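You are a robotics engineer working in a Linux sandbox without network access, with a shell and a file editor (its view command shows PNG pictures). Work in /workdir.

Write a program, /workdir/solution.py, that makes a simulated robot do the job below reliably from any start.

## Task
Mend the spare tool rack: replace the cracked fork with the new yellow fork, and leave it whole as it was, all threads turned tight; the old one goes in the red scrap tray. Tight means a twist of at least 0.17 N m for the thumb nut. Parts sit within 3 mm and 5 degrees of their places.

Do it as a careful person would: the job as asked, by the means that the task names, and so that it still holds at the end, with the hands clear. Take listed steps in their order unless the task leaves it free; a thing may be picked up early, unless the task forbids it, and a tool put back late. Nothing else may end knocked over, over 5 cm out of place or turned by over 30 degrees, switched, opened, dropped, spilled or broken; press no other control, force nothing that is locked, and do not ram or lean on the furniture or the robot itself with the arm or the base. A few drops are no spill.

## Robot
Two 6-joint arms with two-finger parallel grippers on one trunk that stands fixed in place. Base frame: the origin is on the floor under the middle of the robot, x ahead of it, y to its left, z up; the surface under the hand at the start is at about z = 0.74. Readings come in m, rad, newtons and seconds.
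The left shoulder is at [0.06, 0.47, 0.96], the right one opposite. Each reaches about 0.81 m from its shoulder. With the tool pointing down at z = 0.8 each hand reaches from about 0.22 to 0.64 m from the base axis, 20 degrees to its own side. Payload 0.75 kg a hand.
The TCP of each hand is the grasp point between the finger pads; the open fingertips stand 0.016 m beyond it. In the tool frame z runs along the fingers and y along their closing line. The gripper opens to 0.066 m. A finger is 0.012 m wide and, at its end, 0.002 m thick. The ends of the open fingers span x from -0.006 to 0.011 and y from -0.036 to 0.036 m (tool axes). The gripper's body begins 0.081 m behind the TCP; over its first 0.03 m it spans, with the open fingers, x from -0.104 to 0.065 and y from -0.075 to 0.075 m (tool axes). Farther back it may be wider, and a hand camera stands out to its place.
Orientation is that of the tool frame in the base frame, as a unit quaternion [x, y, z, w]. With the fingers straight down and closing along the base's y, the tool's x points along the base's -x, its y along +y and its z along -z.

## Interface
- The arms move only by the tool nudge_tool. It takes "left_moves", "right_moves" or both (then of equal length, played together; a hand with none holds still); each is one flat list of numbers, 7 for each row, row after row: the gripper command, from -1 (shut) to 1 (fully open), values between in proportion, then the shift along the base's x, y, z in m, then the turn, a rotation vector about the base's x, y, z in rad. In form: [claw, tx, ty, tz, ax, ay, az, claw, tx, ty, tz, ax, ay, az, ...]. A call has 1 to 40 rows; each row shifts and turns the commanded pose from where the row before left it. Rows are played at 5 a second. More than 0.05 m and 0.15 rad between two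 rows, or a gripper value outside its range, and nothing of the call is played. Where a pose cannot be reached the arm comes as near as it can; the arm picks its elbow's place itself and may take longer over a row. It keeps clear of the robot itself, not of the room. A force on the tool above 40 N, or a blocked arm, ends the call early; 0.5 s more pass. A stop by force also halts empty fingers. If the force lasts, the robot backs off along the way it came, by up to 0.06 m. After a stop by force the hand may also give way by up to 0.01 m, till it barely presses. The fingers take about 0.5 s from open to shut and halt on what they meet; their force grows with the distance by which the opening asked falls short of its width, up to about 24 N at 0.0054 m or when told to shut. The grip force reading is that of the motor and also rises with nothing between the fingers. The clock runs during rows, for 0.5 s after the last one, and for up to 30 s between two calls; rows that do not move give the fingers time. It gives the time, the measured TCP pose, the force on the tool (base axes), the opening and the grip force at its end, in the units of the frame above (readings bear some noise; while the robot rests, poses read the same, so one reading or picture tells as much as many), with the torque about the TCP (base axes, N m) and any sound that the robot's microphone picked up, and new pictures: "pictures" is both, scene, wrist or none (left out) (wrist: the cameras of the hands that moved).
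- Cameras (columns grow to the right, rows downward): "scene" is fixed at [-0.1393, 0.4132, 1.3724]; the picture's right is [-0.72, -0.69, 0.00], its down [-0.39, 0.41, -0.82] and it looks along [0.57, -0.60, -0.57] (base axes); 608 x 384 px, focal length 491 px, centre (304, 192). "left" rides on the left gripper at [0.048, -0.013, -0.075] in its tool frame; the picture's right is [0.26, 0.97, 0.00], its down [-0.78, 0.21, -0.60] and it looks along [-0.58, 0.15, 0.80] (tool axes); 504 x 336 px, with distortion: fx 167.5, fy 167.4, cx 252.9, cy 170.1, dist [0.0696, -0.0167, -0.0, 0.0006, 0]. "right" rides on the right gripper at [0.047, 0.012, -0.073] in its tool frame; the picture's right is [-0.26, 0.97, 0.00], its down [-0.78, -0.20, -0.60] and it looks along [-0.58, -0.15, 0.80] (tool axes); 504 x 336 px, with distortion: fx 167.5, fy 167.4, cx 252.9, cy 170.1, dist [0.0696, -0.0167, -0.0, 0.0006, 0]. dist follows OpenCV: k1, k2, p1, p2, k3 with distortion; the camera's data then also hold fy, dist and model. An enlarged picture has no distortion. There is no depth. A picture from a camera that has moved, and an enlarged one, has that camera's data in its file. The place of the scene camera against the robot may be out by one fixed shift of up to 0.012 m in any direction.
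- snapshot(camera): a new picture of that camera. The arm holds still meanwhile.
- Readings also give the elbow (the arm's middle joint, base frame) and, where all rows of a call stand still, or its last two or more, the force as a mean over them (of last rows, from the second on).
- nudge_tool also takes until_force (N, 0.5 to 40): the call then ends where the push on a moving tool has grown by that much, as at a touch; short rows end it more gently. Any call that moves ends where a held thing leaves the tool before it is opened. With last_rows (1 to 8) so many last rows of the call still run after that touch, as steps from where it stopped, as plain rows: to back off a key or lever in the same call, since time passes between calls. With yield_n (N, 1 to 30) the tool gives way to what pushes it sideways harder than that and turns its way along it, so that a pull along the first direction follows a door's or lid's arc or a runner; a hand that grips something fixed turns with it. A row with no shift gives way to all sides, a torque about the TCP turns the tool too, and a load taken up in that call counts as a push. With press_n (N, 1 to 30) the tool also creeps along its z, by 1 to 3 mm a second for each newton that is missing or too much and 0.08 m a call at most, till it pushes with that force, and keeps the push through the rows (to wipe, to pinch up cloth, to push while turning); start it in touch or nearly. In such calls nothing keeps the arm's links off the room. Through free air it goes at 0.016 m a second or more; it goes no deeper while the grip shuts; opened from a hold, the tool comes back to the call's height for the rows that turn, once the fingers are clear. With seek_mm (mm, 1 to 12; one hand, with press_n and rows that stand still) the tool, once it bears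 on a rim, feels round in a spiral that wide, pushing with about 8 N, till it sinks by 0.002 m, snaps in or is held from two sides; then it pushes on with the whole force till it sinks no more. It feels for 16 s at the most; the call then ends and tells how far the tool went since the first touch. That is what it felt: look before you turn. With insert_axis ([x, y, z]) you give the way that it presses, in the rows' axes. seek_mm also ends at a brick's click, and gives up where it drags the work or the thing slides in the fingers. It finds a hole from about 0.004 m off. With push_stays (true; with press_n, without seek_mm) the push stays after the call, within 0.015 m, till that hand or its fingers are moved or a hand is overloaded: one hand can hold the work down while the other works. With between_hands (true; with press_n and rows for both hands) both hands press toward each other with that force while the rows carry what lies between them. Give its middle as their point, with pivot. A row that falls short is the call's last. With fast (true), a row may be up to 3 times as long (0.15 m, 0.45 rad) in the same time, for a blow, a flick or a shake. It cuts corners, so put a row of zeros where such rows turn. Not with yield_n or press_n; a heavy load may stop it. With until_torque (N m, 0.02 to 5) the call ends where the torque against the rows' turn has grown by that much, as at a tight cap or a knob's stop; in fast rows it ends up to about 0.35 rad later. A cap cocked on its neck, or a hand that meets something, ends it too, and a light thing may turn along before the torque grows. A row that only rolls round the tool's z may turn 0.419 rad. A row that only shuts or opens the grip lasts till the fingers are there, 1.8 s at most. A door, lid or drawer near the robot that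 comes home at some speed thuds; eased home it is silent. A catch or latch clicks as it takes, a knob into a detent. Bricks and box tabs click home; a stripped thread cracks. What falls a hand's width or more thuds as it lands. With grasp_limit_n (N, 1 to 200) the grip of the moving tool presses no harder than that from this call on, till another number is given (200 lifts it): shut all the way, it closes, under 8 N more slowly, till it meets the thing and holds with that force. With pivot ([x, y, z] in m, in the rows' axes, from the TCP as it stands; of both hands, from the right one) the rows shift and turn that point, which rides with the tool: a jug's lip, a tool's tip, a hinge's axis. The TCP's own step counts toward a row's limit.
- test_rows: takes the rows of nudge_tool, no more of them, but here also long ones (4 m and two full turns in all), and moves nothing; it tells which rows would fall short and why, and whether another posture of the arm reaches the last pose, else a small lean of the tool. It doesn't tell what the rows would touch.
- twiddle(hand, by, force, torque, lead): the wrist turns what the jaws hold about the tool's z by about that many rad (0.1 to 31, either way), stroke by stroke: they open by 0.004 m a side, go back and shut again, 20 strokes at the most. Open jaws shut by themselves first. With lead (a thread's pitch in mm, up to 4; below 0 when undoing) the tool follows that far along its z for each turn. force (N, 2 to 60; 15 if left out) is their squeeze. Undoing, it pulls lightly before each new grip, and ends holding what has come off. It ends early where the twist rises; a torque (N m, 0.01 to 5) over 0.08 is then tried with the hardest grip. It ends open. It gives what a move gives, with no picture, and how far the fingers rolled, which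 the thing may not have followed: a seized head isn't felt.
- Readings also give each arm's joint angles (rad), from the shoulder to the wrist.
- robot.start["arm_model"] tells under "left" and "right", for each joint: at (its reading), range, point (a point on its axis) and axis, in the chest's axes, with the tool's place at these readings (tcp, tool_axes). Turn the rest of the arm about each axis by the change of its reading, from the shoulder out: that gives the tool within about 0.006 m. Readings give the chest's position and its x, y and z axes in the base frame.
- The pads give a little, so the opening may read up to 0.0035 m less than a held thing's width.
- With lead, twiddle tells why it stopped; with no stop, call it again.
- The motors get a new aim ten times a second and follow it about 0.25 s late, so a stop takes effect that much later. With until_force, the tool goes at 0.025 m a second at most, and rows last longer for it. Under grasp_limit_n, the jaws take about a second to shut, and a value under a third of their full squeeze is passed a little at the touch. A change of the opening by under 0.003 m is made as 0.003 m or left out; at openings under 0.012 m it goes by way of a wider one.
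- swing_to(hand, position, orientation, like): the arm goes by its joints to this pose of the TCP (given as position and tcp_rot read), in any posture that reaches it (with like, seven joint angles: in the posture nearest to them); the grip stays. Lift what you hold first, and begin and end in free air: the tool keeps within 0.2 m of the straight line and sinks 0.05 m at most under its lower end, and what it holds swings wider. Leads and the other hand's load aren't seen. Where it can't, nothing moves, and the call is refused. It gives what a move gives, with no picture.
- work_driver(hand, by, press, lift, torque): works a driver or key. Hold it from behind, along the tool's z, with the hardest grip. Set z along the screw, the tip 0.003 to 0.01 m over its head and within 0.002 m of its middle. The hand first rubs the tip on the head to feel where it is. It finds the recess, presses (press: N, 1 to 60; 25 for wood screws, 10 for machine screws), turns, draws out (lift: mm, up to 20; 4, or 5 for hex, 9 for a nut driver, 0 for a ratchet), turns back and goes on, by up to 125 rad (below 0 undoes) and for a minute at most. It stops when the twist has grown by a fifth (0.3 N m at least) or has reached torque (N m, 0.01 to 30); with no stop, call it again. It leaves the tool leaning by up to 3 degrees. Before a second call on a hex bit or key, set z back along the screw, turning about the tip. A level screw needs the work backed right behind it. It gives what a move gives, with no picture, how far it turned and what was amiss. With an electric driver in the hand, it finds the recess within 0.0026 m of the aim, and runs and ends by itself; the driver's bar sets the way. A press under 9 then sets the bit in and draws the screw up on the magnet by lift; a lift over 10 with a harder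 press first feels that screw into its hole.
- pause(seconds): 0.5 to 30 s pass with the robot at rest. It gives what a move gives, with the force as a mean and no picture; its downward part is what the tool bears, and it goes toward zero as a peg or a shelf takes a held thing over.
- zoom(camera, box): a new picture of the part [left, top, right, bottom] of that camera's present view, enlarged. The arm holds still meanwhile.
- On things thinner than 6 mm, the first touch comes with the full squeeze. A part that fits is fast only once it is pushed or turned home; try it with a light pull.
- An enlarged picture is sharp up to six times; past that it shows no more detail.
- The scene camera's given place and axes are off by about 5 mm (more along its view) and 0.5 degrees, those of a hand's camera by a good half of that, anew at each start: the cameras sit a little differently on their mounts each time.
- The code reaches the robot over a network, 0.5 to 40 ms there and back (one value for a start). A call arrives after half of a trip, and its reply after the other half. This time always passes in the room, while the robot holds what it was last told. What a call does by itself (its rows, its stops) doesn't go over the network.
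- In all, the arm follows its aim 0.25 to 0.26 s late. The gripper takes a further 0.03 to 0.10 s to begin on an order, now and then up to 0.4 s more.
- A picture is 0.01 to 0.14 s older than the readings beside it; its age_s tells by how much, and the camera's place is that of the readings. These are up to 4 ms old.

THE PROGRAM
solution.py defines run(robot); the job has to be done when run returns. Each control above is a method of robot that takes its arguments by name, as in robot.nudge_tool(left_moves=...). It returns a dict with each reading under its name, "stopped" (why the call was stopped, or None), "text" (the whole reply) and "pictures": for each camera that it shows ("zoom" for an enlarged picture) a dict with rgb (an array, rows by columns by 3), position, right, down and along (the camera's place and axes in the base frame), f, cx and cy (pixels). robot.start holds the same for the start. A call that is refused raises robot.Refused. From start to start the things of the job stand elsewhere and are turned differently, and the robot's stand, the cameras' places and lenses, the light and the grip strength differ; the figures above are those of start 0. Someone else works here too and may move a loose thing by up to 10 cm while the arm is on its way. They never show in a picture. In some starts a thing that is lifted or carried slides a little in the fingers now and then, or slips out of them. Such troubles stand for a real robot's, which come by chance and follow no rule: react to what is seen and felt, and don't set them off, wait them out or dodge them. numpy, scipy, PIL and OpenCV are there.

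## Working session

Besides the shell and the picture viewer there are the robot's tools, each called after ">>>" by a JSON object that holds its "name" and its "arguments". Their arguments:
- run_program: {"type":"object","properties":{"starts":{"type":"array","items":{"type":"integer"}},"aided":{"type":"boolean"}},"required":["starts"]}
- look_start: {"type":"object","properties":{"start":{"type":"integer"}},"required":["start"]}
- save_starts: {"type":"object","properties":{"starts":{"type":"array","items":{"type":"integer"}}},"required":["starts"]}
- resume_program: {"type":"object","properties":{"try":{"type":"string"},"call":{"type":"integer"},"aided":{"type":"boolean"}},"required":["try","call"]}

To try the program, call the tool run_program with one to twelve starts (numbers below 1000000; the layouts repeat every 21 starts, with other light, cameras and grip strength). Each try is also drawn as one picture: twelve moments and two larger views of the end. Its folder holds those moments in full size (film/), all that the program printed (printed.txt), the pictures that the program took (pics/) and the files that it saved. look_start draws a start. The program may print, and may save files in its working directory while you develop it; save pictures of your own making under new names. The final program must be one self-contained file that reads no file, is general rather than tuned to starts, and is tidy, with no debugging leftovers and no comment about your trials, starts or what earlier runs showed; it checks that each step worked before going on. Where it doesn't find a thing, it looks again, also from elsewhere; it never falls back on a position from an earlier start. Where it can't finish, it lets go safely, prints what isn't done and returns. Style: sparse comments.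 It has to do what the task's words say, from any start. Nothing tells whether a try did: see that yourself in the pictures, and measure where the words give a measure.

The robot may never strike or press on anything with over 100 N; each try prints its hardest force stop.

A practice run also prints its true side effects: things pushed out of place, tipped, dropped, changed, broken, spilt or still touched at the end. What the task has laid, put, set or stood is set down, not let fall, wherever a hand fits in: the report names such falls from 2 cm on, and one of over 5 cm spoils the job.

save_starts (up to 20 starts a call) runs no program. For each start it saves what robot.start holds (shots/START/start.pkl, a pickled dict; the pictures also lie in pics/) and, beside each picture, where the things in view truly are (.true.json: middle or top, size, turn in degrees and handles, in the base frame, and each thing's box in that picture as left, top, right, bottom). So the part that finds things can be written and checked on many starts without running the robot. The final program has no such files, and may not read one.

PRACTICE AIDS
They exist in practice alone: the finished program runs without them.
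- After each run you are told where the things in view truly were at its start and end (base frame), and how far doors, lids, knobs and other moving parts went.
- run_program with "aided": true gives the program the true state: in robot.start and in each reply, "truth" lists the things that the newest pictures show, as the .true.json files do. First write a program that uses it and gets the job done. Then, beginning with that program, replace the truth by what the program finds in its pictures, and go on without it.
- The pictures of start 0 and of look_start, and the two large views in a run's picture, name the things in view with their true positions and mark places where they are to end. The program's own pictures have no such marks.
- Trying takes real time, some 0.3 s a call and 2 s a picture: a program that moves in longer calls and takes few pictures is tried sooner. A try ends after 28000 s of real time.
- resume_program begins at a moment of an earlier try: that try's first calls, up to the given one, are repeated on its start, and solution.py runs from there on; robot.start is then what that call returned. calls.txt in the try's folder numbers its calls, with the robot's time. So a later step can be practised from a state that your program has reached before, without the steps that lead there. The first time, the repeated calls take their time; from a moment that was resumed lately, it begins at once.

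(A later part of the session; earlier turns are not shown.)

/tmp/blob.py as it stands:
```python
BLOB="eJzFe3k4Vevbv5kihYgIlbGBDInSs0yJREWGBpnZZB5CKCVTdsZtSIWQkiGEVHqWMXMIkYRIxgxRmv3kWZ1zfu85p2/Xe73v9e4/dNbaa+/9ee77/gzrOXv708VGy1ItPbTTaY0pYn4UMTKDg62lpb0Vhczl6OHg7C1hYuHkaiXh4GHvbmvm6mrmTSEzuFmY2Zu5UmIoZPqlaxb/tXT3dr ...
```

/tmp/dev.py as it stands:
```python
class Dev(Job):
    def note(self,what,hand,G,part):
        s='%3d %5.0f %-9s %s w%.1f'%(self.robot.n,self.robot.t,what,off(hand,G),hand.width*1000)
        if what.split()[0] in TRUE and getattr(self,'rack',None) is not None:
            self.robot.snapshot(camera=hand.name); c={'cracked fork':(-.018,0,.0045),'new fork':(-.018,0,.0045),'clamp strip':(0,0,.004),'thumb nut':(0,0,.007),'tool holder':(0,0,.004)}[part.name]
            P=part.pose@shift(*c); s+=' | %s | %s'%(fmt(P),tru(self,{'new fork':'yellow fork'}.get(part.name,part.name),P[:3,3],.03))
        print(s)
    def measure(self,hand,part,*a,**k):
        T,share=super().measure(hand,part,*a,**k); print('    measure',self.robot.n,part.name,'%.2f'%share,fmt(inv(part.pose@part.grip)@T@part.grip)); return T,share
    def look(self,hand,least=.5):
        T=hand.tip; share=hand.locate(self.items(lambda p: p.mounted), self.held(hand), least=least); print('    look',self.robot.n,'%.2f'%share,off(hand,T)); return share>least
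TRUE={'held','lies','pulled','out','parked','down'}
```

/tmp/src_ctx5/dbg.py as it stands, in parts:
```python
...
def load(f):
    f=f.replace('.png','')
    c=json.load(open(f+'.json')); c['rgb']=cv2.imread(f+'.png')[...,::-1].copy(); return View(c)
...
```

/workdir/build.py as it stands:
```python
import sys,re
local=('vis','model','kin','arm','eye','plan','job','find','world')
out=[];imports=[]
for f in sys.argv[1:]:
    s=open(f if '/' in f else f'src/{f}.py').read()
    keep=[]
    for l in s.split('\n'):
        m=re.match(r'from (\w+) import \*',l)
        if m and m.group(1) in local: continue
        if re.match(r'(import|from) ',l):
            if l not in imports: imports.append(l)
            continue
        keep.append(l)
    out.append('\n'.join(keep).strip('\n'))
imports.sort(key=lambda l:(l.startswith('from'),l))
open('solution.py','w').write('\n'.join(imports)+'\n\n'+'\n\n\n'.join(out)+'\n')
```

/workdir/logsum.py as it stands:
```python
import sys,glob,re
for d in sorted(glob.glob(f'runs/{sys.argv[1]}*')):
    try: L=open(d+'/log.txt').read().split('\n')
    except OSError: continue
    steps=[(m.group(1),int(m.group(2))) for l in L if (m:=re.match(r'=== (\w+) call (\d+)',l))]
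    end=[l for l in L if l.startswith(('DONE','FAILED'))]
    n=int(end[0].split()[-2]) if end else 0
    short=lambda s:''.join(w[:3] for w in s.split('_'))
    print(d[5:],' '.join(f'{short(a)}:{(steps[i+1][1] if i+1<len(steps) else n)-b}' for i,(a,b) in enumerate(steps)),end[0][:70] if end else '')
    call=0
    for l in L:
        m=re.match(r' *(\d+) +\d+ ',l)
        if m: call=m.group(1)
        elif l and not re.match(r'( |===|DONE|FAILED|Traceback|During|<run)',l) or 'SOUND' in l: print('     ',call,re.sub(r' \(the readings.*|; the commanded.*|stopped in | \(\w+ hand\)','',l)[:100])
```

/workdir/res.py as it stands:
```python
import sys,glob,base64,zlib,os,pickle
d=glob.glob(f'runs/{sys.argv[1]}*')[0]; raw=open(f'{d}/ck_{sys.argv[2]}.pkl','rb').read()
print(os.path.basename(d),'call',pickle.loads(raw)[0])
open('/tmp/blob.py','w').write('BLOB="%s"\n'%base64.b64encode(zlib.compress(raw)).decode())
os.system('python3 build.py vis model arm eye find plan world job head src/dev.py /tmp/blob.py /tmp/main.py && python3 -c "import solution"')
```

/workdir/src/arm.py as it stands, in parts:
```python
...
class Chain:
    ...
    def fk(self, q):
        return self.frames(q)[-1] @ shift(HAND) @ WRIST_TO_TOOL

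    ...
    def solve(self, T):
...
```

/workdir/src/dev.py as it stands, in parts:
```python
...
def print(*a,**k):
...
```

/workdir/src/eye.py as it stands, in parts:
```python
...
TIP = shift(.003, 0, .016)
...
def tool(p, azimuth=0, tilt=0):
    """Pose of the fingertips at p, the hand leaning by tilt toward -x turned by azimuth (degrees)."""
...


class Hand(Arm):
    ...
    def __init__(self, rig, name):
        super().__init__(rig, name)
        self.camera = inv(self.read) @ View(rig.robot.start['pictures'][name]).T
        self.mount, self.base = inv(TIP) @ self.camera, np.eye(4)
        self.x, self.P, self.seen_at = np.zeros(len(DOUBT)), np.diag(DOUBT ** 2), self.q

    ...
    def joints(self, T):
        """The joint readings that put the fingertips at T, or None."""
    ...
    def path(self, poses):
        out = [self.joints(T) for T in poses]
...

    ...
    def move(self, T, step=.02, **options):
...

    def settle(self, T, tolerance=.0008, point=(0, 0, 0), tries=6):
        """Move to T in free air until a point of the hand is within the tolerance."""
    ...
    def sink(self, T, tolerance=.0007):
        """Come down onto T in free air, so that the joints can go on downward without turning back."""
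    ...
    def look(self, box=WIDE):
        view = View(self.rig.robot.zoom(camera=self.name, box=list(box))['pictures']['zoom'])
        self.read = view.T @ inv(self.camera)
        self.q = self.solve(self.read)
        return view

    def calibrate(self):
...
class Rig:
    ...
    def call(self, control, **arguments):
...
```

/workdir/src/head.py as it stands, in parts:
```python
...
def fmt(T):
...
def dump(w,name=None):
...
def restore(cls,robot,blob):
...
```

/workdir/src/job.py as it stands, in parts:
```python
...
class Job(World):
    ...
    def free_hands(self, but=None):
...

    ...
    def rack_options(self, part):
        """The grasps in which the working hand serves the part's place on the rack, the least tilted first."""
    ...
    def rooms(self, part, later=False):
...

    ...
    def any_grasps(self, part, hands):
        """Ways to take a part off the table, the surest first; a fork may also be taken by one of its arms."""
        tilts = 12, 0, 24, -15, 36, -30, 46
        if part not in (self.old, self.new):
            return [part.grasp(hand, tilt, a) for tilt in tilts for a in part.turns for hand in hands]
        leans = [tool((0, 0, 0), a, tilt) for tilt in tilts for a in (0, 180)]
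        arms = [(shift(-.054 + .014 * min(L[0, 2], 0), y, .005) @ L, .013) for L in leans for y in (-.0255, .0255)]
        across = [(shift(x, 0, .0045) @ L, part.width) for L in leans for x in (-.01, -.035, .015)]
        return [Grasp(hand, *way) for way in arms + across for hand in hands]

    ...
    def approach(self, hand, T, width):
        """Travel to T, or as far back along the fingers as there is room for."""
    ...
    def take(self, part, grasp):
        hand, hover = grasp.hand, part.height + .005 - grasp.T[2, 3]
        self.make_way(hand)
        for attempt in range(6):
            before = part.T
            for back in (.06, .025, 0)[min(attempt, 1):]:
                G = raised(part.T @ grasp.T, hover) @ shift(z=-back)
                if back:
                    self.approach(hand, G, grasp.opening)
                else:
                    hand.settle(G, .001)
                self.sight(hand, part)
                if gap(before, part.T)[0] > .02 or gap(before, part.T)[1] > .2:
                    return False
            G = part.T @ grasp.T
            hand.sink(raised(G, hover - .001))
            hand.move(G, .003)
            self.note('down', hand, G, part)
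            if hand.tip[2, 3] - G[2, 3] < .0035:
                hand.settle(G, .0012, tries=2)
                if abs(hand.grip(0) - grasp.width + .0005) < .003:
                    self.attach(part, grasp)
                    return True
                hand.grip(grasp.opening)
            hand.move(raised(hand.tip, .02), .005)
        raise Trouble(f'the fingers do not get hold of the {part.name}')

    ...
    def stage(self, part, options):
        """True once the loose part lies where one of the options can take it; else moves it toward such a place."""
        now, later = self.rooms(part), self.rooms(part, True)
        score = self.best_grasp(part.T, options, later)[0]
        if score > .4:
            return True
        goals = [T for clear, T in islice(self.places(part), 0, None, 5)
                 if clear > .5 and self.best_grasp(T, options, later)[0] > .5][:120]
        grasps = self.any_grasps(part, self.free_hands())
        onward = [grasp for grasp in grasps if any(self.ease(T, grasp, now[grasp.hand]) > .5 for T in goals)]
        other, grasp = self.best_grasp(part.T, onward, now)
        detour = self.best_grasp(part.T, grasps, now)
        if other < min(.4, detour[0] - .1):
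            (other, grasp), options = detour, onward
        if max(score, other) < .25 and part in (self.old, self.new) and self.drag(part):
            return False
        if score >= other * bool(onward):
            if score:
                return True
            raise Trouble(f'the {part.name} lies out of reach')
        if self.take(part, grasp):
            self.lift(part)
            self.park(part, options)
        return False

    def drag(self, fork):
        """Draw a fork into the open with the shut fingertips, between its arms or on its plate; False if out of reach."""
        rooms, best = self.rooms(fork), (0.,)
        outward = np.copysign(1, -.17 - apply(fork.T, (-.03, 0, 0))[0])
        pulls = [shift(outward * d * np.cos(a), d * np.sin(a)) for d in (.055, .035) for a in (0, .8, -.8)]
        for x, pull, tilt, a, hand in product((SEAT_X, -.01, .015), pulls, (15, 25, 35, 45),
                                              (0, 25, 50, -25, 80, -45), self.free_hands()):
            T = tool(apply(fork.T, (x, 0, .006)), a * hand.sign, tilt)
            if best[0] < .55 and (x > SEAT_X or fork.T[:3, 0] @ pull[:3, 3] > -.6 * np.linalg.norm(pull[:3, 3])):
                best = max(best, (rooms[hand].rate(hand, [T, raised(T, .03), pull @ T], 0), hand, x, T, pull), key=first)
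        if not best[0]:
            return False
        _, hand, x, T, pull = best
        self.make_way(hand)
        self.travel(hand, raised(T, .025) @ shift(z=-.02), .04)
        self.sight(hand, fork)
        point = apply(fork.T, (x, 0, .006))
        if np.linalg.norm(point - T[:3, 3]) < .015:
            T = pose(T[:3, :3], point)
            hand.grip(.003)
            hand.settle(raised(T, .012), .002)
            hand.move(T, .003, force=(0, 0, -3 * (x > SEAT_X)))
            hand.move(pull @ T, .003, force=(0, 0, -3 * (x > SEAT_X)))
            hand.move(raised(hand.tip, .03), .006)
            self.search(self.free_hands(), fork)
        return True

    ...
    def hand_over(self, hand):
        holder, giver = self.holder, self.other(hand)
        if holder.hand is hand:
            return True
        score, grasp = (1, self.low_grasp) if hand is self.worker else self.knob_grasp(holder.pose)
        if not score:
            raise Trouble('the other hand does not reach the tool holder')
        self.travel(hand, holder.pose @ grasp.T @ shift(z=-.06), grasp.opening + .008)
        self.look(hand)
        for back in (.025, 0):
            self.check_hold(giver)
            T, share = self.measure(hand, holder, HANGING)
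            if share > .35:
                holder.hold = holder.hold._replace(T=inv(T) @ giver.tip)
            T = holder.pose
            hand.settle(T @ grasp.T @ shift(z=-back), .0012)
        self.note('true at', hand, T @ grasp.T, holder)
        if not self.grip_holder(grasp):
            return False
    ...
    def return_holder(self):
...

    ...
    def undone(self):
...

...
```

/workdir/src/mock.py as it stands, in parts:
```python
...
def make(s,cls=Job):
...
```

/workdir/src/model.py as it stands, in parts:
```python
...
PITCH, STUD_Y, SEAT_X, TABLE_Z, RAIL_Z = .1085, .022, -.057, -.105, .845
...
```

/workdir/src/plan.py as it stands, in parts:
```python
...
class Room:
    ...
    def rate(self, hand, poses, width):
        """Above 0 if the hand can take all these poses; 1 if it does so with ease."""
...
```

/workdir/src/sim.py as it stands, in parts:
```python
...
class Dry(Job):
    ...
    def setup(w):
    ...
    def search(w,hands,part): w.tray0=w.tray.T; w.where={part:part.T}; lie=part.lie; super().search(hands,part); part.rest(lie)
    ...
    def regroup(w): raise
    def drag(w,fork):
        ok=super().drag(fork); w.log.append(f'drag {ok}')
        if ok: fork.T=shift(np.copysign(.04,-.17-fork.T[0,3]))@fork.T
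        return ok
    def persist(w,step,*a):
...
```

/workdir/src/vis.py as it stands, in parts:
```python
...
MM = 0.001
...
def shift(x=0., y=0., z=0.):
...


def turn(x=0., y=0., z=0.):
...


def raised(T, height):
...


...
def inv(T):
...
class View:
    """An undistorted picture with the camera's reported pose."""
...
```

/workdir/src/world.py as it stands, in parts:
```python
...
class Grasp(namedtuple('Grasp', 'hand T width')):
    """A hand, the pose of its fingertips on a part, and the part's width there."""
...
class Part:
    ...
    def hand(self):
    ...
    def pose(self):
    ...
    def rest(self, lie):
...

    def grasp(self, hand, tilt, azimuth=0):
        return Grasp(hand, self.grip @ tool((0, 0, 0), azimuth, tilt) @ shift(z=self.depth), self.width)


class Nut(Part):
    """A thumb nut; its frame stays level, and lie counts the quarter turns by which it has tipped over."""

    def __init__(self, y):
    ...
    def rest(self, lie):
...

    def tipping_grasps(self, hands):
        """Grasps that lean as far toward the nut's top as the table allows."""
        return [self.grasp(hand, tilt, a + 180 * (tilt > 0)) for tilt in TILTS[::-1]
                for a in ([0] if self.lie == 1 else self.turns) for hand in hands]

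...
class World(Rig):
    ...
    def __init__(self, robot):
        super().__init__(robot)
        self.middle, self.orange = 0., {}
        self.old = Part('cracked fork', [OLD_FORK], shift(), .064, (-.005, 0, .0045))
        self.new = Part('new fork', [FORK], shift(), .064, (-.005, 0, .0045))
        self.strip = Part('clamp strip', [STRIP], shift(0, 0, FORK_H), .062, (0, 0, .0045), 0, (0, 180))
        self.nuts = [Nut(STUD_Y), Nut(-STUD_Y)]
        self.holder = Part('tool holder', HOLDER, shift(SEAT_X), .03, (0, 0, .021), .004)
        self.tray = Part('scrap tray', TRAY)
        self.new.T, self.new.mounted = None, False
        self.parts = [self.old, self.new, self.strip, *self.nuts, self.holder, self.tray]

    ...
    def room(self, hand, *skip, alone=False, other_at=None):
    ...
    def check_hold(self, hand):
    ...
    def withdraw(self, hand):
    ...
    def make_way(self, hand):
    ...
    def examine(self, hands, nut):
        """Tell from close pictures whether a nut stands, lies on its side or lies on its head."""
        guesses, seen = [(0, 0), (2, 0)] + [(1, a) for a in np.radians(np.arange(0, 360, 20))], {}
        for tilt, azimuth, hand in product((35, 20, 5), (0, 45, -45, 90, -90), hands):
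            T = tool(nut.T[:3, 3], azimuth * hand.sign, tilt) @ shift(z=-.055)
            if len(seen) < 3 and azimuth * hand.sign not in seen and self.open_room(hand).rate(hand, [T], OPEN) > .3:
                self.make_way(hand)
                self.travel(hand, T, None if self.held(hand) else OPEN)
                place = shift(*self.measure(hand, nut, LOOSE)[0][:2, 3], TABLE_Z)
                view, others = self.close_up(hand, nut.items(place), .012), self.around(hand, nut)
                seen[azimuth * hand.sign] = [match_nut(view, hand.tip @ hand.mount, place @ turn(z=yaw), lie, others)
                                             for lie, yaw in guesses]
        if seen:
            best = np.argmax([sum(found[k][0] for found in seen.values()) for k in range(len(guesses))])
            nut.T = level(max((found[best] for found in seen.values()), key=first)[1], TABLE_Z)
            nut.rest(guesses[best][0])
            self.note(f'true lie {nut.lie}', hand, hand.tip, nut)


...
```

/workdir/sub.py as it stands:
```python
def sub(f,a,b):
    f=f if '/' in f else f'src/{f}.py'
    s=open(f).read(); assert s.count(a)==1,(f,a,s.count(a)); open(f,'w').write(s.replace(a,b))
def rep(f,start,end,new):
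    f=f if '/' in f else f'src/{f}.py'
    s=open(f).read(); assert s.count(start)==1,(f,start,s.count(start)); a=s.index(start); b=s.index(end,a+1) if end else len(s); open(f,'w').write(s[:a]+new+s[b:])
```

```bash
cd /workdir
PYTHONPATH=. python3 - <<'E'
from sub import *
sub('src/eye.py',"""        self.camera = inv(self.read) @ View(rig.robot.start['pictures'][name]).T
        self.mount, self.base = inv(TIP) @ self.camera, np.eye(4)
""","""        self.mount, self.base = inv(self.read @ TIP) @ View(rig.robot.start['pictures'][name]).T, np.eye(4)
""")
sub('src/eye.py',"""        view = View(self.rig.robot.zoom(camera=self.name, box=list(box))['pictures']['zoom'])
        self.read = view.T @ inv(self.camera)
        self.q = self.solve(self.read)
        return view
""","""        \"\"\"An enlarged picture, with fresh readings, since the arms creep while they rest.\"\"\"
        self.rig.call('pause', seconds=.5)
        return View(self.rig.robot.zoom(camera=self.name, box=list(box))['pictures']['zoom'])
""")
sub('src/world.py',"shift(SEAT_X), .03, (0, 0, .021), .004)","shift(SEAT_X), .03, (0, 0, .0225), .007)")
sub('src/job.py',"""        for back in (.025, 0):
            self.check_hold(giver)""","""        for back in (.025, 0, 0):
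            self.check_hold(giver)""")
sub('src/job.py',"""        for attempt in range(6):
            before = part.T""","""        for attempt, aside in enumerate((0, 0, 1, -1, 0, 1.8, -1.8)):
            before = part.T""")
sub('src/job.py',"""            G = part.T @ grasp.T
            hand.sink(""","""            G = part.T @ grasp.T @ shift(y=aside * MM)
            hand.sink(""")
sub('src/job.py',"""        tilts = 12, 0, 24, -15, 36, -30, 46
        if part not in (self.old, self.new):
            return [part.grasp(hand, tilt, a) for tilt in tilts for a in part.turns for hand in hands]
""","""        tilts = 12, 0, 24, -15, 36, -30, 46, 53
        if part not in (self.old, self.new):
            turns = (0, 180, 90, 270, 15, -15, 165, 195, 75, 105, 255, 285) if part.lie == 1 else part.turns
            return [part.grasp(hand, tilt, a) for a in turns for tilt in tilts for hand in hands]
""")
sub('src/world.py',"""    def tipping_grasps(self, hands):""","""    def grasp(self, hand, tilt, azimuth=0):
        \"\"\"By its rim or, across a nut that lies on its side, by its two ends.\"\"\"
        grasp = super().grasp(hand, tilt, azimuth)
        ends = self.lie == 1 and abs(azimuth % 180 - 90) < 45
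        return Grasp(hand, shift(-.002) @ grasp.T, .014) if ends else grasp

    def tipping_grasps(self, hands):""")
E
grep -n "camera\b" src/*.py | grep -v "camera=" | head; (OMP_NUM_THREADS=1 timeout 570 python3 /tmp/mc.py nut "range(1)" "[0,1,2,5,6,7,8,9,10,12]" > /tmp/mcnut2.txt 2>&1; grep -v "^the thumb" /tmp/mcnut2.txt | grep -c ok;  grep FAIL /tmp/mcnut2.txt)
```

```text
src/eye.py:16:    """An arm that learns from its camera where its fingertips truly are in the rack's frame."""
src/find.py:53:    """How dark the bore shows in the nearer end of a nut at T in the camera's frame."""
src/job.py:107:            raise Trouble(f'the {hand.name} camera has lost the rack')
src/vis.py:100:    """An undistorted picture with the camera's reported pose."""
src/vis.py:126:    """Index and inverse depth of the nearest of the (mesh, pose in the camera) items at each pixel."""
src/vis.py:238:    """Refine the pose T of a rigid group of (mesh, pose) parts, seen in (view, camera pose) pairs.
src/world.py:128:        """Everything but the part, as the hand's camera would see it."""
21
1 lie 1 FAIL the thumb nut lies out of reach [ -59.2    4.8 -105. ] [  0.    0.  169.8] cpu 12 worst 1000 
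1 lie 1 FAIL the thumb nut lies out of reach [ -81.    28.2 -105. ] [  -0.    -0.  -139.6] cpu 12 worst 1000 
5 lie 1 FAIL the thumb nut lies out of reach [ -50.1   86.6 -105. ] [ 0.   0.  94.1] cpu 9 worst 1000 
```

```bash
cd /workdir && PYTHONPATH=. python3 - <<'E'
from sub import *
sub('src/job.py',"""            turns = (0, 180, 90, 270, 15, -15, 165, 195, 75, 105, 255, 285) if part.lie == 1 else part.turns
            return [part.grasp(hand, tilt, a) for a in turns for tilt in tilts for hand in hands]
""","""            skews = (0, 90, 15, -15, 75, -75) if part.lie == 1 else (0,)
            return [part.grasp(hand, tilt, a + skew) for skew in skews for tilt in tilts for a in part.turns for hand in hands]
""")
E
cat > /tmp/reach.py <<'E'
import sys; sys.path.insert(0,'src')
from sim import *
import os
def state(s):
    f=f'/tmp/state{s}.pkl'; w=make(s,Dry); w.setup()
    if not os.path.exists(f):
        w.persist(w.stage,w.new,w.rack_options(w.new)); w.persist(w.pull_holder); w.persist(w.offer_holder); w.persist(w.hand_over,w.helper); w.persist(w.hold_aside)
        for part in (*w.nuts,w.strip,w.old): w.persist(w.dismount,part)
        w.persist(w.mount,w.new); w.persist(w.mount,w.strip)
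        pickle.dump(([h.q for h in w.hands],[h.width for h in w.hands],[(p.T,p.mounted,p.hold and (p.hold.T,p.hold.width)) for p in w.parts]),open(f,'wb'))
    qs,ws,ps=pickle.load(open(f,'rb'))
    for h,q,wd in zip(w.hands,qs,ws): h.q=q; h.cmd=q.copy(); h.read=h.fk(q); h.width=wd
    for p,(T,m,hold) in zip(w.parts,ps): p.T,p.mounted,p.hold=T,m,hold and Grasp(w.helper,*hold)
    return w
if __name__=='__main__':
    w=state(int(sys.argv[1])); n=w.nuts[0]; h=w.worker; room=w.rooms(n)[h]; print(h.name,fmt(w.holder.pose))
    for x,y in eval(sys.argv[2]):
        print(x,y)
        for tilt in (-45,-38,-30,-15,0,12,24,36,46,53):
            row=''
            for a in range(-180,180,15):
                G=tool((x/1000,y/1000,TABLE_Z+.0105),a,tilt)@shift(z=.002); r=room.rate(h,[raised(G,.03),G],.034)
                row+=' ' if h.joints(G) is None else '.' if not r else str(min(int(r*10),9))
            print('%4d %s'%(tilt,row))
E
OMP_NUM_THREADS=1 python3 /tmp/reach.py 1 "[(-81,28),(-59,5),(-95,65),(-110,0)]"
```

```text
left [-170. -400.   20.] [ 0.  0. -0.]
-81 28
 -45 ......       ........ ..
 -38 .......     ......... ..
 -30 ..................... ..
 -15 ..................... ..
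   0 ..................... ..
  12 ..................... ..
  24 ..................... ..
  36 ......... ..4.......   .
  46  ........ .494....      
  53   ....... .888...       
-59 5
 -45 .....         ....... ..
 -38 .....        ........ ..
 -30 .......     ......... ..
 -15 ..................... ..
   0 ..................... ..
  12 ..................... ..
  24 ..................... ..
  36  ........ ........      
  46   ....... .......       
  53    ...... .01...        
-95 65
 -45 ........   .......... ..
 -38 ..................... ..
 -30 ..................... ..
 -15 ..................... ..
   0 ..................... ..
  12 ..................... ..
  24 ......... ..1........ ..
  36 ......... .61........ ..
  46 ......... 39993.....   .
  53  .......   4548....     
-110 0
 -45 .....        ...........
 -38 ......      ............
 -30 ....................  ..
 -15 ........................
   0 ..................... ..
  12 ............2.......  ..
  24 ...........393......  ..
  36 ......... 19991....    .
  46  ........ 99999...      
  53  .......  333....       
```

```bash
cd /workdir && PYTHONPATH=. python3 - <<'E'
from sub import *
sub('src/job.py',"""            skews = (0, 90, 15, -15, 75, -75) if part.lie == 1 else (0,)
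            return [part.grasp(hand, tilt, a + skew) for skew in skews for tilt in tilts for a in part.turns for hand in hands]
""","""            turns = (0, 180, 90, 270) if part.lie == 1 else part.turns
            return [part.grasp(hand, tilt, a) for tilt in tilts for a in turns for hand in hands]
""")
sub('src/job.py',"""        if max(score, other) < .25 and part in (self.old, self.new) and self.drag(part):
            return False
""","""        drag = self.drag_nut if part in self.nuts else self.drag_fork
        if max(score, other) < .25 and part is not self.strip and drag(part):
            return False
""")
sub('src/job.py',"""    def drag(self, fork):
""","""    def drag_nut(self, nut):
        \"\"\"Pinch a nut however it lies and draw it along the table into the open; False if it is out of reach.\"\"\"
        rooms, place = self.rooms(nut), raised(nut.T, .011)[:3, 3]
        way = np.array([-.17, -.1 * self.worker.sign]) - place[:2]
        pulls = [shift(*way * scale * min(1, .06 / np.linalg.norm(way * scale))) for scale in ((1, 1), (1, .3), (1, 0), (.3, 1))]
        ways = [(hand, tool(place, a * hand.sign, tilt) @ shift(z=depth), pull) for depth in (.003, -.002) for pull in pulls
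                for tilt in (36, 46, 54, 24, 12) for a in (0, 8, -8, 16, -16, 30, -30, 50, 70) for hand in self.free_hands()]
        score, hand, T, pull = max(((min(rooms[hand].rate(hand, [T, T @ shift(z=-.03), pull @ T], .04), .5), hand, T, pull)
                                    for hand, T, pull in ways), key=first)
        if score:
            self.make_way(hand)
            self.approach(hand, T @ shift(z=-.05), .04)
            hand.settle(T @ shift(z=-.02), .002)
            hand.settle(T, .0015, tries=3)
            hand.grip(0)
            hand.move(pull @ T, .004)
            hand.grip(.04)
            hand.move(hand.tip @ shift(z=-.03), .006)
            self.search(self.free_hands(), nut)
        return score > 0

    def drag_fork(self, fork):
""")
sub('src/world.py',"product((35, 20, 5), (0, 45, -45, 90, -90), hands)","product((35, 20, 5, 48), (0, 45, -45, 90, -90), hands)")
sub('src/sim.py',"""    def drag(w,fork):
        ok=super().drag(fork);""","""    def drag_nut(w,nut):
        w.expect=.02; tips=[]; g=w.worker.grip
        def grip(width,**k): tips.append(w.worker.tip); return g(width)
        w.worker.grip=grip; ok=super().drag_nut(nut); w.worker.grip=g; w.log.append(f'dragnut {ok}')
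        if ok: nut.T=shift(*(tips[-1]-tips[-2])[:2,3])@nut.T; w.log.append('(%d,%d)'%tuple(nut.T[:2,3]*1000))
        return ok
    def drag_fork(w,fork):
        ok=super().drag_fork(fork);""")
E
cat > /tmp/mc2.py <<'E'
import sys; sys.path.insert(0,'/tmp'); sys.path.insert(0,'src')
from reach import *
from multiprocessing import Pool
import re
cases=[(int(l.split()[0]),int(l.split()[2]),[float(x) for x in re.findall(r'-?\d+\.\d*',l)[:6]]) for l in open('/tmp/mcnut.txt') if 'FAIL' in l]
def one(c):
    s,lie,v=c; w=state(s); n=w.nuts[0]; n.T=shift(v[0]/1000,v[1]/1000,TABLE_Z)@turn(z=np.radians(v[5])); n.rest(lie); t=time.process_time(); w.log=[]; w.worst=1,None
    try: w.persist(w.fetch,n,w.rack_options(n)); res='ok'
    except Trouble as e: res=f'FAIL {e}'
    return f'{s} lie {lie} {res} {v[:2]} {v[5]} cpu {time.process_time()-t:.0f} worst {w.worst[0]*1000:.0f} '+' '.join(w.log[:14])
for c in cases: print(one(c),flush=True)
E
(OMP_NUM_THREADS=1 nohup python3 /tmp/mc2.py > /tmp/mcnut3.txt 2>&1 &) ; ls runs/045_start122 | grep ck_
cat > /tmp/main.py <<'E'
def main(robot):
    w=restore(Dev,robot,BLOB); n=w.nuts[0]; print(fmt(n.T),n.lie)
    w.drag_nut(n); print(fmt(n.T),n.lie)
    for nut in w.nuts: w.persist(w.tighten,nut)
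    w.return_holder(); w.persist(w.discard)
    for hand in w.hands: w.withdraw(hand)
    print('DONE',w.undone())
E
grep -n "=== tighten" runs/045_start122/log.txt; grep -n "true lie" runs/045_start122/log.txt
```

```text
ck_115_offer_holder_.pkl
ck_117_hand_over_left.pkl
ck_134_hold_aside_.pkl
ck_137_dismount_thumb.pkl
ck_217_dismount_thumb.pkl
ck_289_dismount_clamp.pkl
ck_327_dismount_cracked.pkl
ck_372_mount_new.pkl
ck_422_mount_clamp.pkl
ck_470_tighten_thumb.pkl
ck_49_stage_new.pkl
ck_94_pull_holder_.pkl
217:=== tighten_thumb call 470 t 1111
116:216   582 true lie 1 [0. 0. 0.] [0. 0. 0.] w65.5 | [-91.4  65.6 -98. ] [  0.    0.  102.2] | ['[-91.  65. -95.] yaw 103 tilt 90']
```

```bash
cd /workdir && sed -i 's/^    w.drag_nut(n);/    w.low_grasp=w.low_grasp._replace(T=shift(z=.0015)@w.low_grasp.T@shift(z=.003)); w.drag_nut(n);/' /tmp/main.py && python3 res.py 045_start122 470_tighten_thumb
```

```text
045_start122 call 470
```

>>> {"name": "resume_program", "arguments": {"try": "045_start122", "call": 470, "aided": true}}

```text
start 122: the program ran to its end; ended at 2421 s after 720 calls; force stops 0; side effects: none; picture: runs/048_start122/film.png
truly, at the start (base frame, m): yellow fork middle [0.447, 0.061, 0.849], turned 90.0 degrees; clamp strip middle [0.465, 0.061, 0.858], turned -90.0 degrees; spare tool holder middle [0.408, 0.061, 0.849], turned -90.0 degrees; yellow fork middle [0.31, 0.134, 0.744], turned 48.0 degrees; clamp strip middle [0.465, -0.047, 0.858], turned -90.0 degrees; spare tool holder middle [0.408, -0.047, 0.849], turned -90.0 degrees; yellow fork middle [0.447, -0.156, 0.849], turned 90.0 degrees; clamp strip middle [0.465, -0.156, 0.858], turned -90.0 degrees; spare tool holder middle [0.408, -0.156, 0.849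], turned -90.0 degrees; thumb nut middle [0.465, 0.084, 0.869], turned -90.0 degrees; thumb nut middle [0.465, 0.04, 0.869], turned -90.0 degrees; thumb nut middle [0.465, -0.025, 0.869], turned -90.0 degrees; thumb nut middle [0.465, -0.069, 0.869], turned -90.0 degrees; thumb nut middle [0.465, -0.133, 0.869], turned -90.0 degrees; thumb nut middle [0.465, -0.177, 0.869], turned -90.0 degrees; cracked fork middle [0.447, -0.047, 0.849], turned 90.0 degrees
truly, at the end (base frame, m): yellow fork middle [0.447, 0.061, 0.849], turned 90.0 degrees; clamp strip middle [0.465, 0.061, 0.858], turned -90.0 degrees; spare tool holder middle [0.408, 0.062, 0.849], turned -90.0 degrees; yellow fork middle [0.447, -0.047, 0.849], turned 90.0 degrees; clamp strip middle [0.465, -0.048, 0.858], turned -90.0 degrees; spare tool holder middle [0.408, -0.047, 0.849], turned -90.0 degrees; yellow fork middle [0.447, -0.156, 0.849], turned 90.0 degrees; clamp strip middle [0.465, -0.156, 0.858], turned -90.0 degrees; spare tool holder middle [0.408, -0.156, 0.849], turned -90.0 degrees; thumb nut middle [0.465, 0.084, 0.869], turned -90.0 degrees; thumb nut middle [0.465, 0.04, 0.869], turned -90.0 degrees; thumb nut middle [0.465, -0.025, 0.869], turned -58.0 degrees; thumb nut middle [0.465, -0.069, 0.869], turned 71.0 degrees; thumb nut middle [0.465, -0.133, 0.869], turned -90.0 degrees; thumb nut middle [0.465, -0.177, 0.869], turned -90.0 degrees; cracked fork middle [0.351, -0.328, 0.748], turned -91.0 degrees
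DONE [] | cpu 122
```

```bash
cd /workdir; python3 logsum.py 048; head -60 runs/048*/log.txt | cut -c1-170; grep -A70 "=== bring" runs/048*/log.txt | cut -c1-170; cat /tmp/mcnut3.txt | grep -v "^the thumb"
```

```text
[ -91.4   65.6 -105. ] [  0.    0.  102.2] 1
    spot 486 thumb nut False
491  1149 spot 0.35 0.80 [0. 0. 0.] [0. 0. 0.] w65.5
    spot 491 thumb nut [-114.5   18.7 -105. ] [ 0.  0. -0.]
495  1153 spot 0.60 0.77 [0. 0. 0.] [0. 0. 0.] w65.5
    spot 495 thumb nut [-115.1   18.5 -105. ] [ 0.  0. -0.]
    measure 499 thumb nut 0.28 [-0.   0.3 -0. ] [ 0. -0. -0.]
501  1162 true lie 1 [0. 0. 0.] [0. 0. 0.] w65.5 | [-115.2   16.6  -98. ] [ 0.   0.  76.8] | ['[-115.   16.  -95.] yaw 74 tilt 90']
[-115.2   16.6 -105. ] [ 0.   0.  76.8] 1
=== tighten_thumb call 502 t 1162
    measure 507 thumb nut 0.91 [ 0.   0.4 -0.1] [ 0. -0. -0.]
    measure 511 thumb nut 1.00 [-0.1  0.2 -0.1] [ 0.  -0.  -0.1]
    measure 515 thumb nut 1.00 [-0.2 -0.2 -0.2] [-0.  -0.1 -1.3]
518  1192 down      [ 0.3 -0.2 -0.1] [-0.3  0.1  0.3] w25.6 | [-115.7   16.5  -98.4] [ 0.1 -0.1 75.4] | ['[-115.   16.  -95.] yaw 74 tilt 90']
521  1195 lift      [-0.3  0.4 12.4] [ 0.1  0.1 -0.1] w13.7
    measure 523 thumb nut 0.96 [ 0.   0.1 -0.1] [-0.1 -0.  -0. ]
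523  1196 held      [-0.3  0.2 12.6] [ 0.1  0.1 -0.1] w13.7 | [-115.8   17.8  -85.9] [ 0.2 -0.1 75.3] | ['[-115.   17.  -82.] yaw 75 tilt 90']
    measure 529 thumb nut 0.96 [ 0.  -0.1 -0.1] [ 0.1 -0.  -0. ]
535  1221 set True  [ 2.7  2.9 -0.9] [ 0.7 -0.7 -0. ] w13.7
    measure 540 thumb nut 1.00 [ 0.7  0.7 -0.3] [-0.  0. -0.]
540  1226 lies      [ 0.   1.  32.4] [ 0.3 -0.3  0.3] w25.6 | [-143.2  -54.6  -97.8] [ -0.  -0. 120.] | ['[-140.  -56.  -95.] yaw 120 tilt 90']
    measure 546 thumb nut 1.00 [-2.  -0.8 -1.2] [0. 0. 0.]
    measure 550 thumb nut 1.00 [-0.1  0.4  0. ] [-0.  0. -0.]
    measure 554 thumb nut 1.00 [-0.1  0.2  0. ] [0. 0. 0.]
562  1257 down      [-0.2  1.9 -0.4] [ 0.2 -0.1  0.1] w33.7 | [-141.9  -56.4  -98.9] [ -0.   0. 120.] | ['[-140.  -56.  -95.] yaw 120 tilt 90']
right hand: stopped in row 6 (right hand): the held thing left the tool; the commanded pose is now the measured one
the thumb nut is not where it should be
571  1270 spot 0.61 0.77 [0. 0. 0.] [0. 0. 0.] w66.1
    spot 571 thumb nut [-136.6  -52.2 -105. ] [ 0.  0. -0.]
575  1273 spot 0.63 0.69 [0. 0. 0.] [0. 0. 0.] w66.1
    spot 575 thumb nut [-136.7  -51.4 -105. ] [ 0.  0. -0.]
    measure 579 thumb nut 0.42 [-1.9  0.2 -0.8] [0. 0. 0.]
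    measure 586 thumb nut 0.37 [ 0.5 -0.6  0.2] [-0. -0. -0.]
    measure 592 thumb nut 0.44 [-0.5  1.  -0.2] [-0.  0.  0.]
594  1309 true lie 1 [0. 0. 0.] [0. 0. 0.] w66.1 | [-137.2  -52.6  -98. ] [  0.    0.  121.3] | ['[-134.  -54.  -95.] yaw 122 tilt 90']
    measure 599 thumb nut 1.00 [-2.4  0.2 -1. ] [ 0.   0.  -0.1]
    measure 604 thumb nut 1.00 [-0.1  0.4  0.1] [0. 0. 0.]
    measure 607 thumb nut 1.00 [ 0.  -0.1 -0. ] [0. 0. 0.]
610  1339 down      [-0.3 -0.7  0.5] [-0.3  0.1  0.1] w34.0 | [-136.3  -54.9  -99. ] [ -0.    0.  121.2] | ['[-134.  -54.  -95.] yaw 122 tilt 90']
614  1342 lift      [ 0.4  0.9 11.9] [-0.1 -0.1  0. ] w19.4
    measure 616 thumb nut 0.81 [-0.1  0.   0.3] [-0.  -0.1  0. ]
616  1343 held      [ 0.4  0.8 12.1] [-0.1 -0.1  0. ] w19.4 | [-135.9  -54.3  -86.5] [ -0.   -0.  121.2] | ['[-134.  -54.  -83.] yaw 121 tilt 90']
    measure 622 thumb nut 1.00 [ 0.1 -0.   0. ] [0. 0. 0.]
629  1379 set True  [ 3.   3.3 -0.9] [ 0.8 -0.7  0.2] w19.4
    measure 634 thumb nut 0.99 [-0.9  0.2 -0. ] [-0. -0.  0.]
634  1384 lies      [ 0.2  1.  31.8] [ 0.  -0.1  0.4] w34.4 | [-161.5 -158.3  -98. ] [  0.   -0.  100.1] | ['[-159. -157.  -98.] yaw 123 tilt 0']
    measure 641 thumb nut 0.97 [ 1.7 -0.2  0.9] [ 0. -0. -0.]
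    measure 647 thumb nut 1.00 [ 0.  -1.5  0.4] [-0. -0. -0.]
    measure 654 thumb nut 1.00 [ 0.6 -0.6  0.1] [-0.  0.  0.]
656  1433 true lie 0 [0. 0. 0.] [0. 0. 0.] w66.1 | [-160.2 -157.   -98. ] [ 0.   0.  -1.4] | ['[-159. -157.  -98.] yaw 123 tilt 0']
    measure 661 thumb nut 1.00 [-0.1 -1.1 -0.1] [ 0.  0. -0.]
    measure 665 thumb nut 1.00 [ 0.2 -0.2 -0. ] [-0.  0.  0.]
    measure 671 thumb nut 1.00 [ 0.1  0.1 -0. ] [ 0. -0. -0.]
681  1472 down      [-0.   0.1  0.2] [-0.1 -0.  -0.1] w34.0 | [-160.1 -158.2  -98.1] [ 0.  -0.  -1.4] | ['[-159. -157.  -98.] yaw 123 tilt 0']
685  1475 lift      [ 0.8  0.3 12.7] [ 0.1 -0.1  0. ] w20.3
    measure 687 thumb nut 1.00 [ 0.3 -0.   0.4] [ 0.  -0.1  0. ]
687  1476 held      [ 0.9  0.3 12.9] [ 0.1 -0.1  0. ] w20.3 | [-158.9 -157.7  -84.8] [ 0.1 -0.1 -1.4] | ['[-158. -157.  -85.] yaw 123 tilt 1']
    look 692 0.70 [ 1.  -0.1 -0.3] [-0.1  0.1  0.1]
    look 696 0.67 [ 0.   0.1 -0.5] [-0. -0.  0.]
    measure 698 thumb nut 1.00 [ 0. -0.  0.] [0. 0. 0.]
=== bring_holder_ call 978 t 2099
    look 986 0.66 [-0.4 -0.1 -0.5] [0.  0.1 0. ]
    measure 988 tool holder 0.80 [-2.7 -2.  -9.5] [-0.3  0.   0. ]
    measure 991 tool holder 0.73 [ 0.4 -0.3 -0.6] [-0.4 -1.2  0.8]
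    measure 995 tool holder 0.62 [ 0.1 -0.  -0.1] [-0.  0.  0.]
996  2151 true at   [-0.2  0.6  0.2] [-0.1 -0.  -0.1] w49.7 | [-168.8   28.2   -0.5] [ 0.3 -3.4  0.2] | ['[-168.   29.   -1.] yaw 167 tilt 179']
998  2152 true gripped [ 0.   0.2 -0.1] [-0.2  0.  -0.1] w29.7 | [-168.9   28.3   -0.7] [ 0.4 -3.4  0.3] | ['[-168.   29.   -1.] yaw 167 tilt 179']
1004  2159 true handed [0.5 0.1 1.1] [-0.4 -0.3 -0.2] w29.7 | [-168.3   28.3    0.6] [ 0.4 -3.5  0.3] | ['[-168.   29.    0.] yaw 167 tilt 179']
=== hang_holder_ call 1005 t 2159
    measure 1009 tool holder 0.62 [ 0.4  0.1 -0.4] [-0.2  0.4  0.1]
1010  2174 true      [ 1.6 -0.9 -1.5] [-0.2 -0.4 -0.5] w29.7 | [-148.3   -1.     8.9] [-0.2 -0.4 -0.5] | ['[-148.   -1.    9.] yaw 166 tilt 178']
    look 1017 0.65 [-0.2 -0.1  0.1] [-0.   0.  -0.2]
    measure 1019 tool holder 0.63 [0. 0. 0.] [ 0. -0.  0.]
1026  2195 true before [0.3 0.1 0.6] [ 0.1 -0.2 -0.1] w29.7 | [-114.7    0.1    6.1] [ 0.1 -0.2 -0.1] | ['[-114.    1.    6.] yaw 166 tilt 178']
1028  2197 true -0.106 [0.  0.3 0.7] [-0.3 -0.1  0.1] w29.7 | [-105.9    0.3    6.2] [-0.3 -0.1  0.1] | ['[-105.    1.    6.] yaw 166 tilt 178']
1030  2198 true -0.098 [-0.4  1.1  0.4] [-0.   0.2  0.2] w29.7 | [-98.5   1.1   5.9] [-0.   0.2  0.2] | ['[-98.   1.   6.] yaw 167 tilt 178']
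1032  2200 true -0.091 [-0.1 -0.3 -0.1] [-0.   0.2 -0. ] w29.7 | [-91.2  -0.3   5.5] [-0.   0.2 -0. ] | ['[-90.   0.   5.] yaw 166 tilt 178']
1034  2202 true -0.086 [ 0.4 -0.5 -0.1] [0.  0.3 0. ] w29.7 | [-85.7  -0.5   5.4] [0.  0.3 0. ] | ['[-85.   0.   5.] yaw 166 tilt 178']
1036  2203 true -0.082 [-1.2 -0.5 -0.7] [-0.4  0.2  0.1] w29.7 | [-83.3  -0.6   4.8] [-0.4  0.2  0.1] | ['[-83.   0.   5.] yaw 166 tilt 178']
1038  2204 true -0.079 [-3.1 -0.  -0.9] [-0.4  0.5  0.1] w29.7 | [-82.2  -0.2   4.7] [-0.4  0.5  0.1] | ['[-82.   0.   5.] yaw 167 tilt 177']
    measure 1041 tool holder 0.69 [ 0.2  0.2 -0.1] [-0.3  0.8  0. ]
1045  2216 true back [0. 0. 0.] [0. 0. 0.] w49.7 | [-81.8   0.    4. ] [0. 0. 0.] | ['[-81.   0.   4.] yaw 168 tilt 180']
=== seat_holder_ call 1046 t 2216
    look 1051 0.69 [-0.   0.2 -0.6] [0. 0. 0.]
    measure 1053 tool holder 0.70 [-0.5  0.  -0. ] [ 0. -0.  0.]
    look 1057 0.56 [ 0.1  0.5 -0.1] [ 0.1 -0.1 -0.1]
1062  2239 push 0 0  [ 2.1  1.8 -1. ] [0.1 0.3 0.6] w11.5
1063  2241 push 0 0.0 [ 1.3  0.8 -1.3] [-0.1  0.5  0.5] w11.7
1064  2242 push 0 0.0 [ 1.1  0.7 -0. ] [-0.2  0.1  0.2] w11.5
1065  2244 push 0 0.0 [-0.7  2.4 -0.8] [-0.2  0.5  0.7] w11.9
1066  2245 push 0 1.5 [ 0.3  2.2 -1. ] [-0.4  0.4  0.7] w11.3
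1067  2247 push 0 3.0 [ 0.5  1.9 -0.8] [-0.   0.3  0.5] w11.3
1068  2248 push 0 4.5 [ 0.8  1.2 -0.9] [-0.1  0.5  0.4] w11.5
1069  2250 push 0 6.0 [ 0.6  1.1 -0.8] [0.2 0.5 0.1] w11.3
1070  2251 push 0 7.5 [ 0.5  1.  -0.7] [0.  0.5 0.2] w11.5
    look 1077 0.67 [-0.   0.2 -0.2] [0. 0. 0.]
    measure 1079 tool holder 0.80 [ 1.5 -0.1 -0. ] [ 0.  -0.6 -0. ]
    look 1083 0.64 [-0.1  0.5 -0. ] [0.1 0.  0. ]
1090  2280 push -1 0 [ 1.1  1.8 -2.3] [-0.1  0.5  0.6] w3.1
1091  2281 push -1 0.0 [2.2 0.2 0.5] [-0.3 -0.   0.2] w3.2
1092  2282 push -1 0.0 [0.4 0.9 0.5] [-0.2  0.1  0.4] w2.3
1093  2284 push -1 1.5 [0.2 0.8 0.6] [-0.1  0.1  0.3] w2.5
1094  2285 push -1 3.0 [0.3 0.7 0.5] [-0.1  0.2  0.3] w2.9
1095  2286 push -1 4.5 [0.3 0.3 0.4] [-0.   0.2  0.1] w3.1
1096  2288 push -1 6.0 [ 0.8 -0.   0.5] [-0.   0.2  0.1] w3.1
1097  2289 push -1 7.5 [0.6 0.3 0. ] [-0.2  0.3  0.2] w2.7
    look 1104 0.69 [-0.   0.  -0.2] [0. 0. 0.]
    measure 1106 tool holder 0.76 [-0.1 -0.  -0. ] [-0. -0. -0.]
    look 1110 0.59 [-0.1  0.1 -0.1] [0. 0. 0.]
1114  2313 push 1 0  [ 1.9  1.6 -1.8] [-0.1  0.4  0.5] w2.3
1115  2315 push 1 0.0 [2.7 0.  0.9] [-0.2  0.1  0.2] w2.3
1116  2316 push 1 0.0 [ 1.   2.2 -0.9] [-0.   0.4  0.5] w2.3
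1117  2318 push 1 0.0 [0.  1.9 0.1] [-0.4  0.3  0.8] w2.2
1118  2319 push 1 1.5 [0.5 1.8 0.2] [-0.1  0.1  0.5] w2.2
1119  2321 push 1 3.0 [0.5 1.6 0.1] [-0.   0.1  0.4] w1.8
1120  2322 push 1 4.5 [0.5 1.6 0.1] [-0.3  0.1  0.5] w1.6
1121  2323 push 1 6.0 [1.3 1.9 0.3] [0.3 0.1 0. ] w1.4
1122  2325 push 1 6.0 [1.1 2.9 0.3] [0.4 0.1 0.5] w1.6
1123  2326 push 1 6.0 [4.6 3.8 2.5] [ 0.7 -0.3  0.8] w0.5
1124  2328 push 1 6.0 [11.8  1.   6.7] [ 0.7 -0.8  0.1] w0.4
    look 1131 0.65 [-0.1  0.1  0.1] [0.1 0.  0. ]
    measure 1133 tool holder 0.17 [0. 0. 0.] [-0.  0. -0.]
    measure 1135 tool holder 0.09 [ 0. -0.  0.] [ 0.  0. -0.]
    measure 1137 tool holder 0.78 [-12.5  -0.3  -0.2] [ 0.  -0.4 -0. ]
    look 1141 0.64 [ 0.1  0.4 -0.1] [ 0.  -0.1  0. ]
1145  2356 push -1 0 [ 2.   1.7 -1. ] [0.2 0.3 0.5] w2.5
1146  2357 push -1 0.0 [1.2 0.  0.1] [-0.2  0.   0. ] w2.7
1147  2359 push -1 0.0 [ 0.2  0.6 -0.6] [-0.1  0.1  0.2] w2.0
1148  2360 push -1 1.5 [ 0.3  0.6 -0.6] [-0.1  0.2  0.2] w2.0
1149  2361 push -1 3.0 [ 0.5  0.5 -0.2] [-0.   0.2  0.1] w2.2
1150  2363 push -1 4.5 [ 4.3 -2.3 -0.5] [-0.   0.1 -0.4] w2.0
0 lie 1 ok [-61.7, 25.8] 1.1 cpu 24 worst 6 r:thumb (-144,-98) r:thumb (-146,-118) r:thumb (-165,-160) r:thumb
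1 lie 1 FAIL fetch fails time and again [-59.2, 4.8] 169.8 cpu 287 worst 18 dragnut True (-59,4) dragnut True (-59,4) dragnut True (-59,4) dragnut True (-59,4) dragnut True (-59,4) dragnut True (-59,4) dragnut True (-59,4)
1 lie 1 FAIL fetch fails time and again [-81.0, 28.2] -139.6 cpu 149 worst 21 dragnut True (-81,28) dragnut True (-81,28) dragnut True (-81,28) dragnut True (-81,28) dragnut True (-81,28) dragnut True (-81,28) dragnut True (-81,28)
2 lie 1 ok [-111.7, 64.9] 60.2 cpu 14 worst 9 l:thumb (-145,81) l:thumb (-145,179) l:thumb
3 lie 2 FAIL fetch fails time and again [-57.9, -101.8] -99.9 cpu 997 worst 18 dragnut True (-57,-101) dragnut True (-57,-101) dragnut True (-57,-101) dragnut True (-57,-101) dragnut True (-57,-101) dragnut True (-57,-101) dragnut True (-57,-101)
4 lie 0 FAIL fetch fails time and again [-60.2, -47.3] 31.5 cpu 688 worst 17 dragnut True (-60,-47) dragnut True (-60,-47) dragnut True (-60,-47) dragnut True (-60,-47) dragnut True (-60,-47) dragnut True (-60,-47) dragnut True (-60,-47)
5 lie 1 FAIL fetch fails time and again [-50.1, 86.6] 94.1 cpu 118 worst 22 dragnut True (-50,86) dragnut True (-50,86) dragnut True (-50,86) dragnut True (-50,86) dragnut True (-50,86) dragnut True (-50,86) dragnut True (-50,86)Traceback (most recent call last):
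  File "/workdir/logsum.py", line 7, in <module>
    n=int(end[0].split()[-2]) if end else 0
      ~~~^^^^^^^^^^^^^^^^^^^^
ValueError: invalid literal for int() with base 10: 'DONE'
```

```bash
cd /workdir && pkill -f mc2.py; PYTHONPATH=. python3 - <<'E'
from sub import *
sub('src/sim.py',"def grip(width,**k): tips.append(w.worker.tip); return g(width)","def grip(width,**k): tips.extend([w.worker.tip]*int(width==0 or len(tips)==1)); return g(width)")
E
(OMP_NUM_THREADS=1 nohup python3 /tmp/mc2.py > /tmp/mcnut3.txt 2>&1 &)
sed -i 's/n=int(end\[0\].split()\[-2\]) if end else 0/n=int(end[0].split()[-2]) if end and end[0][-1].isdigit() else 0/' logsum.py
cat pushes.py; python3 pushes.py 033 045 048 | cut -c1-260
```

```text
import sys,re
cur=[]
for l in open(sys.argv[1]):
    m=re.search(r'push (-?\d) ([\d.]+) +\[ *(\S+)',l)
    if m: cur.append(m.groups())
    elif 'hand:' in l: print('  STOP',l[:90].strip())
    else:
        if cur: print('  side',cur[0][0],' '.join(f'{f}:{d}' for s,f,d in cur[-6:])); cur=[]
        if re.search(r'true (yaw|-0.0[78]|back)|pull \d|not ',l): print(re.sub(r' +',' ',l.strip())[:170])Traceback (most recent call last):
  File "/workdir/pushes.py", line 3, in <module>
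    for l in open(sys.argv[1]):
             ~~~~^^^^^^^^^^^^^
FileNotFoundError: [Errno 2] No such file or directory: '033'
```

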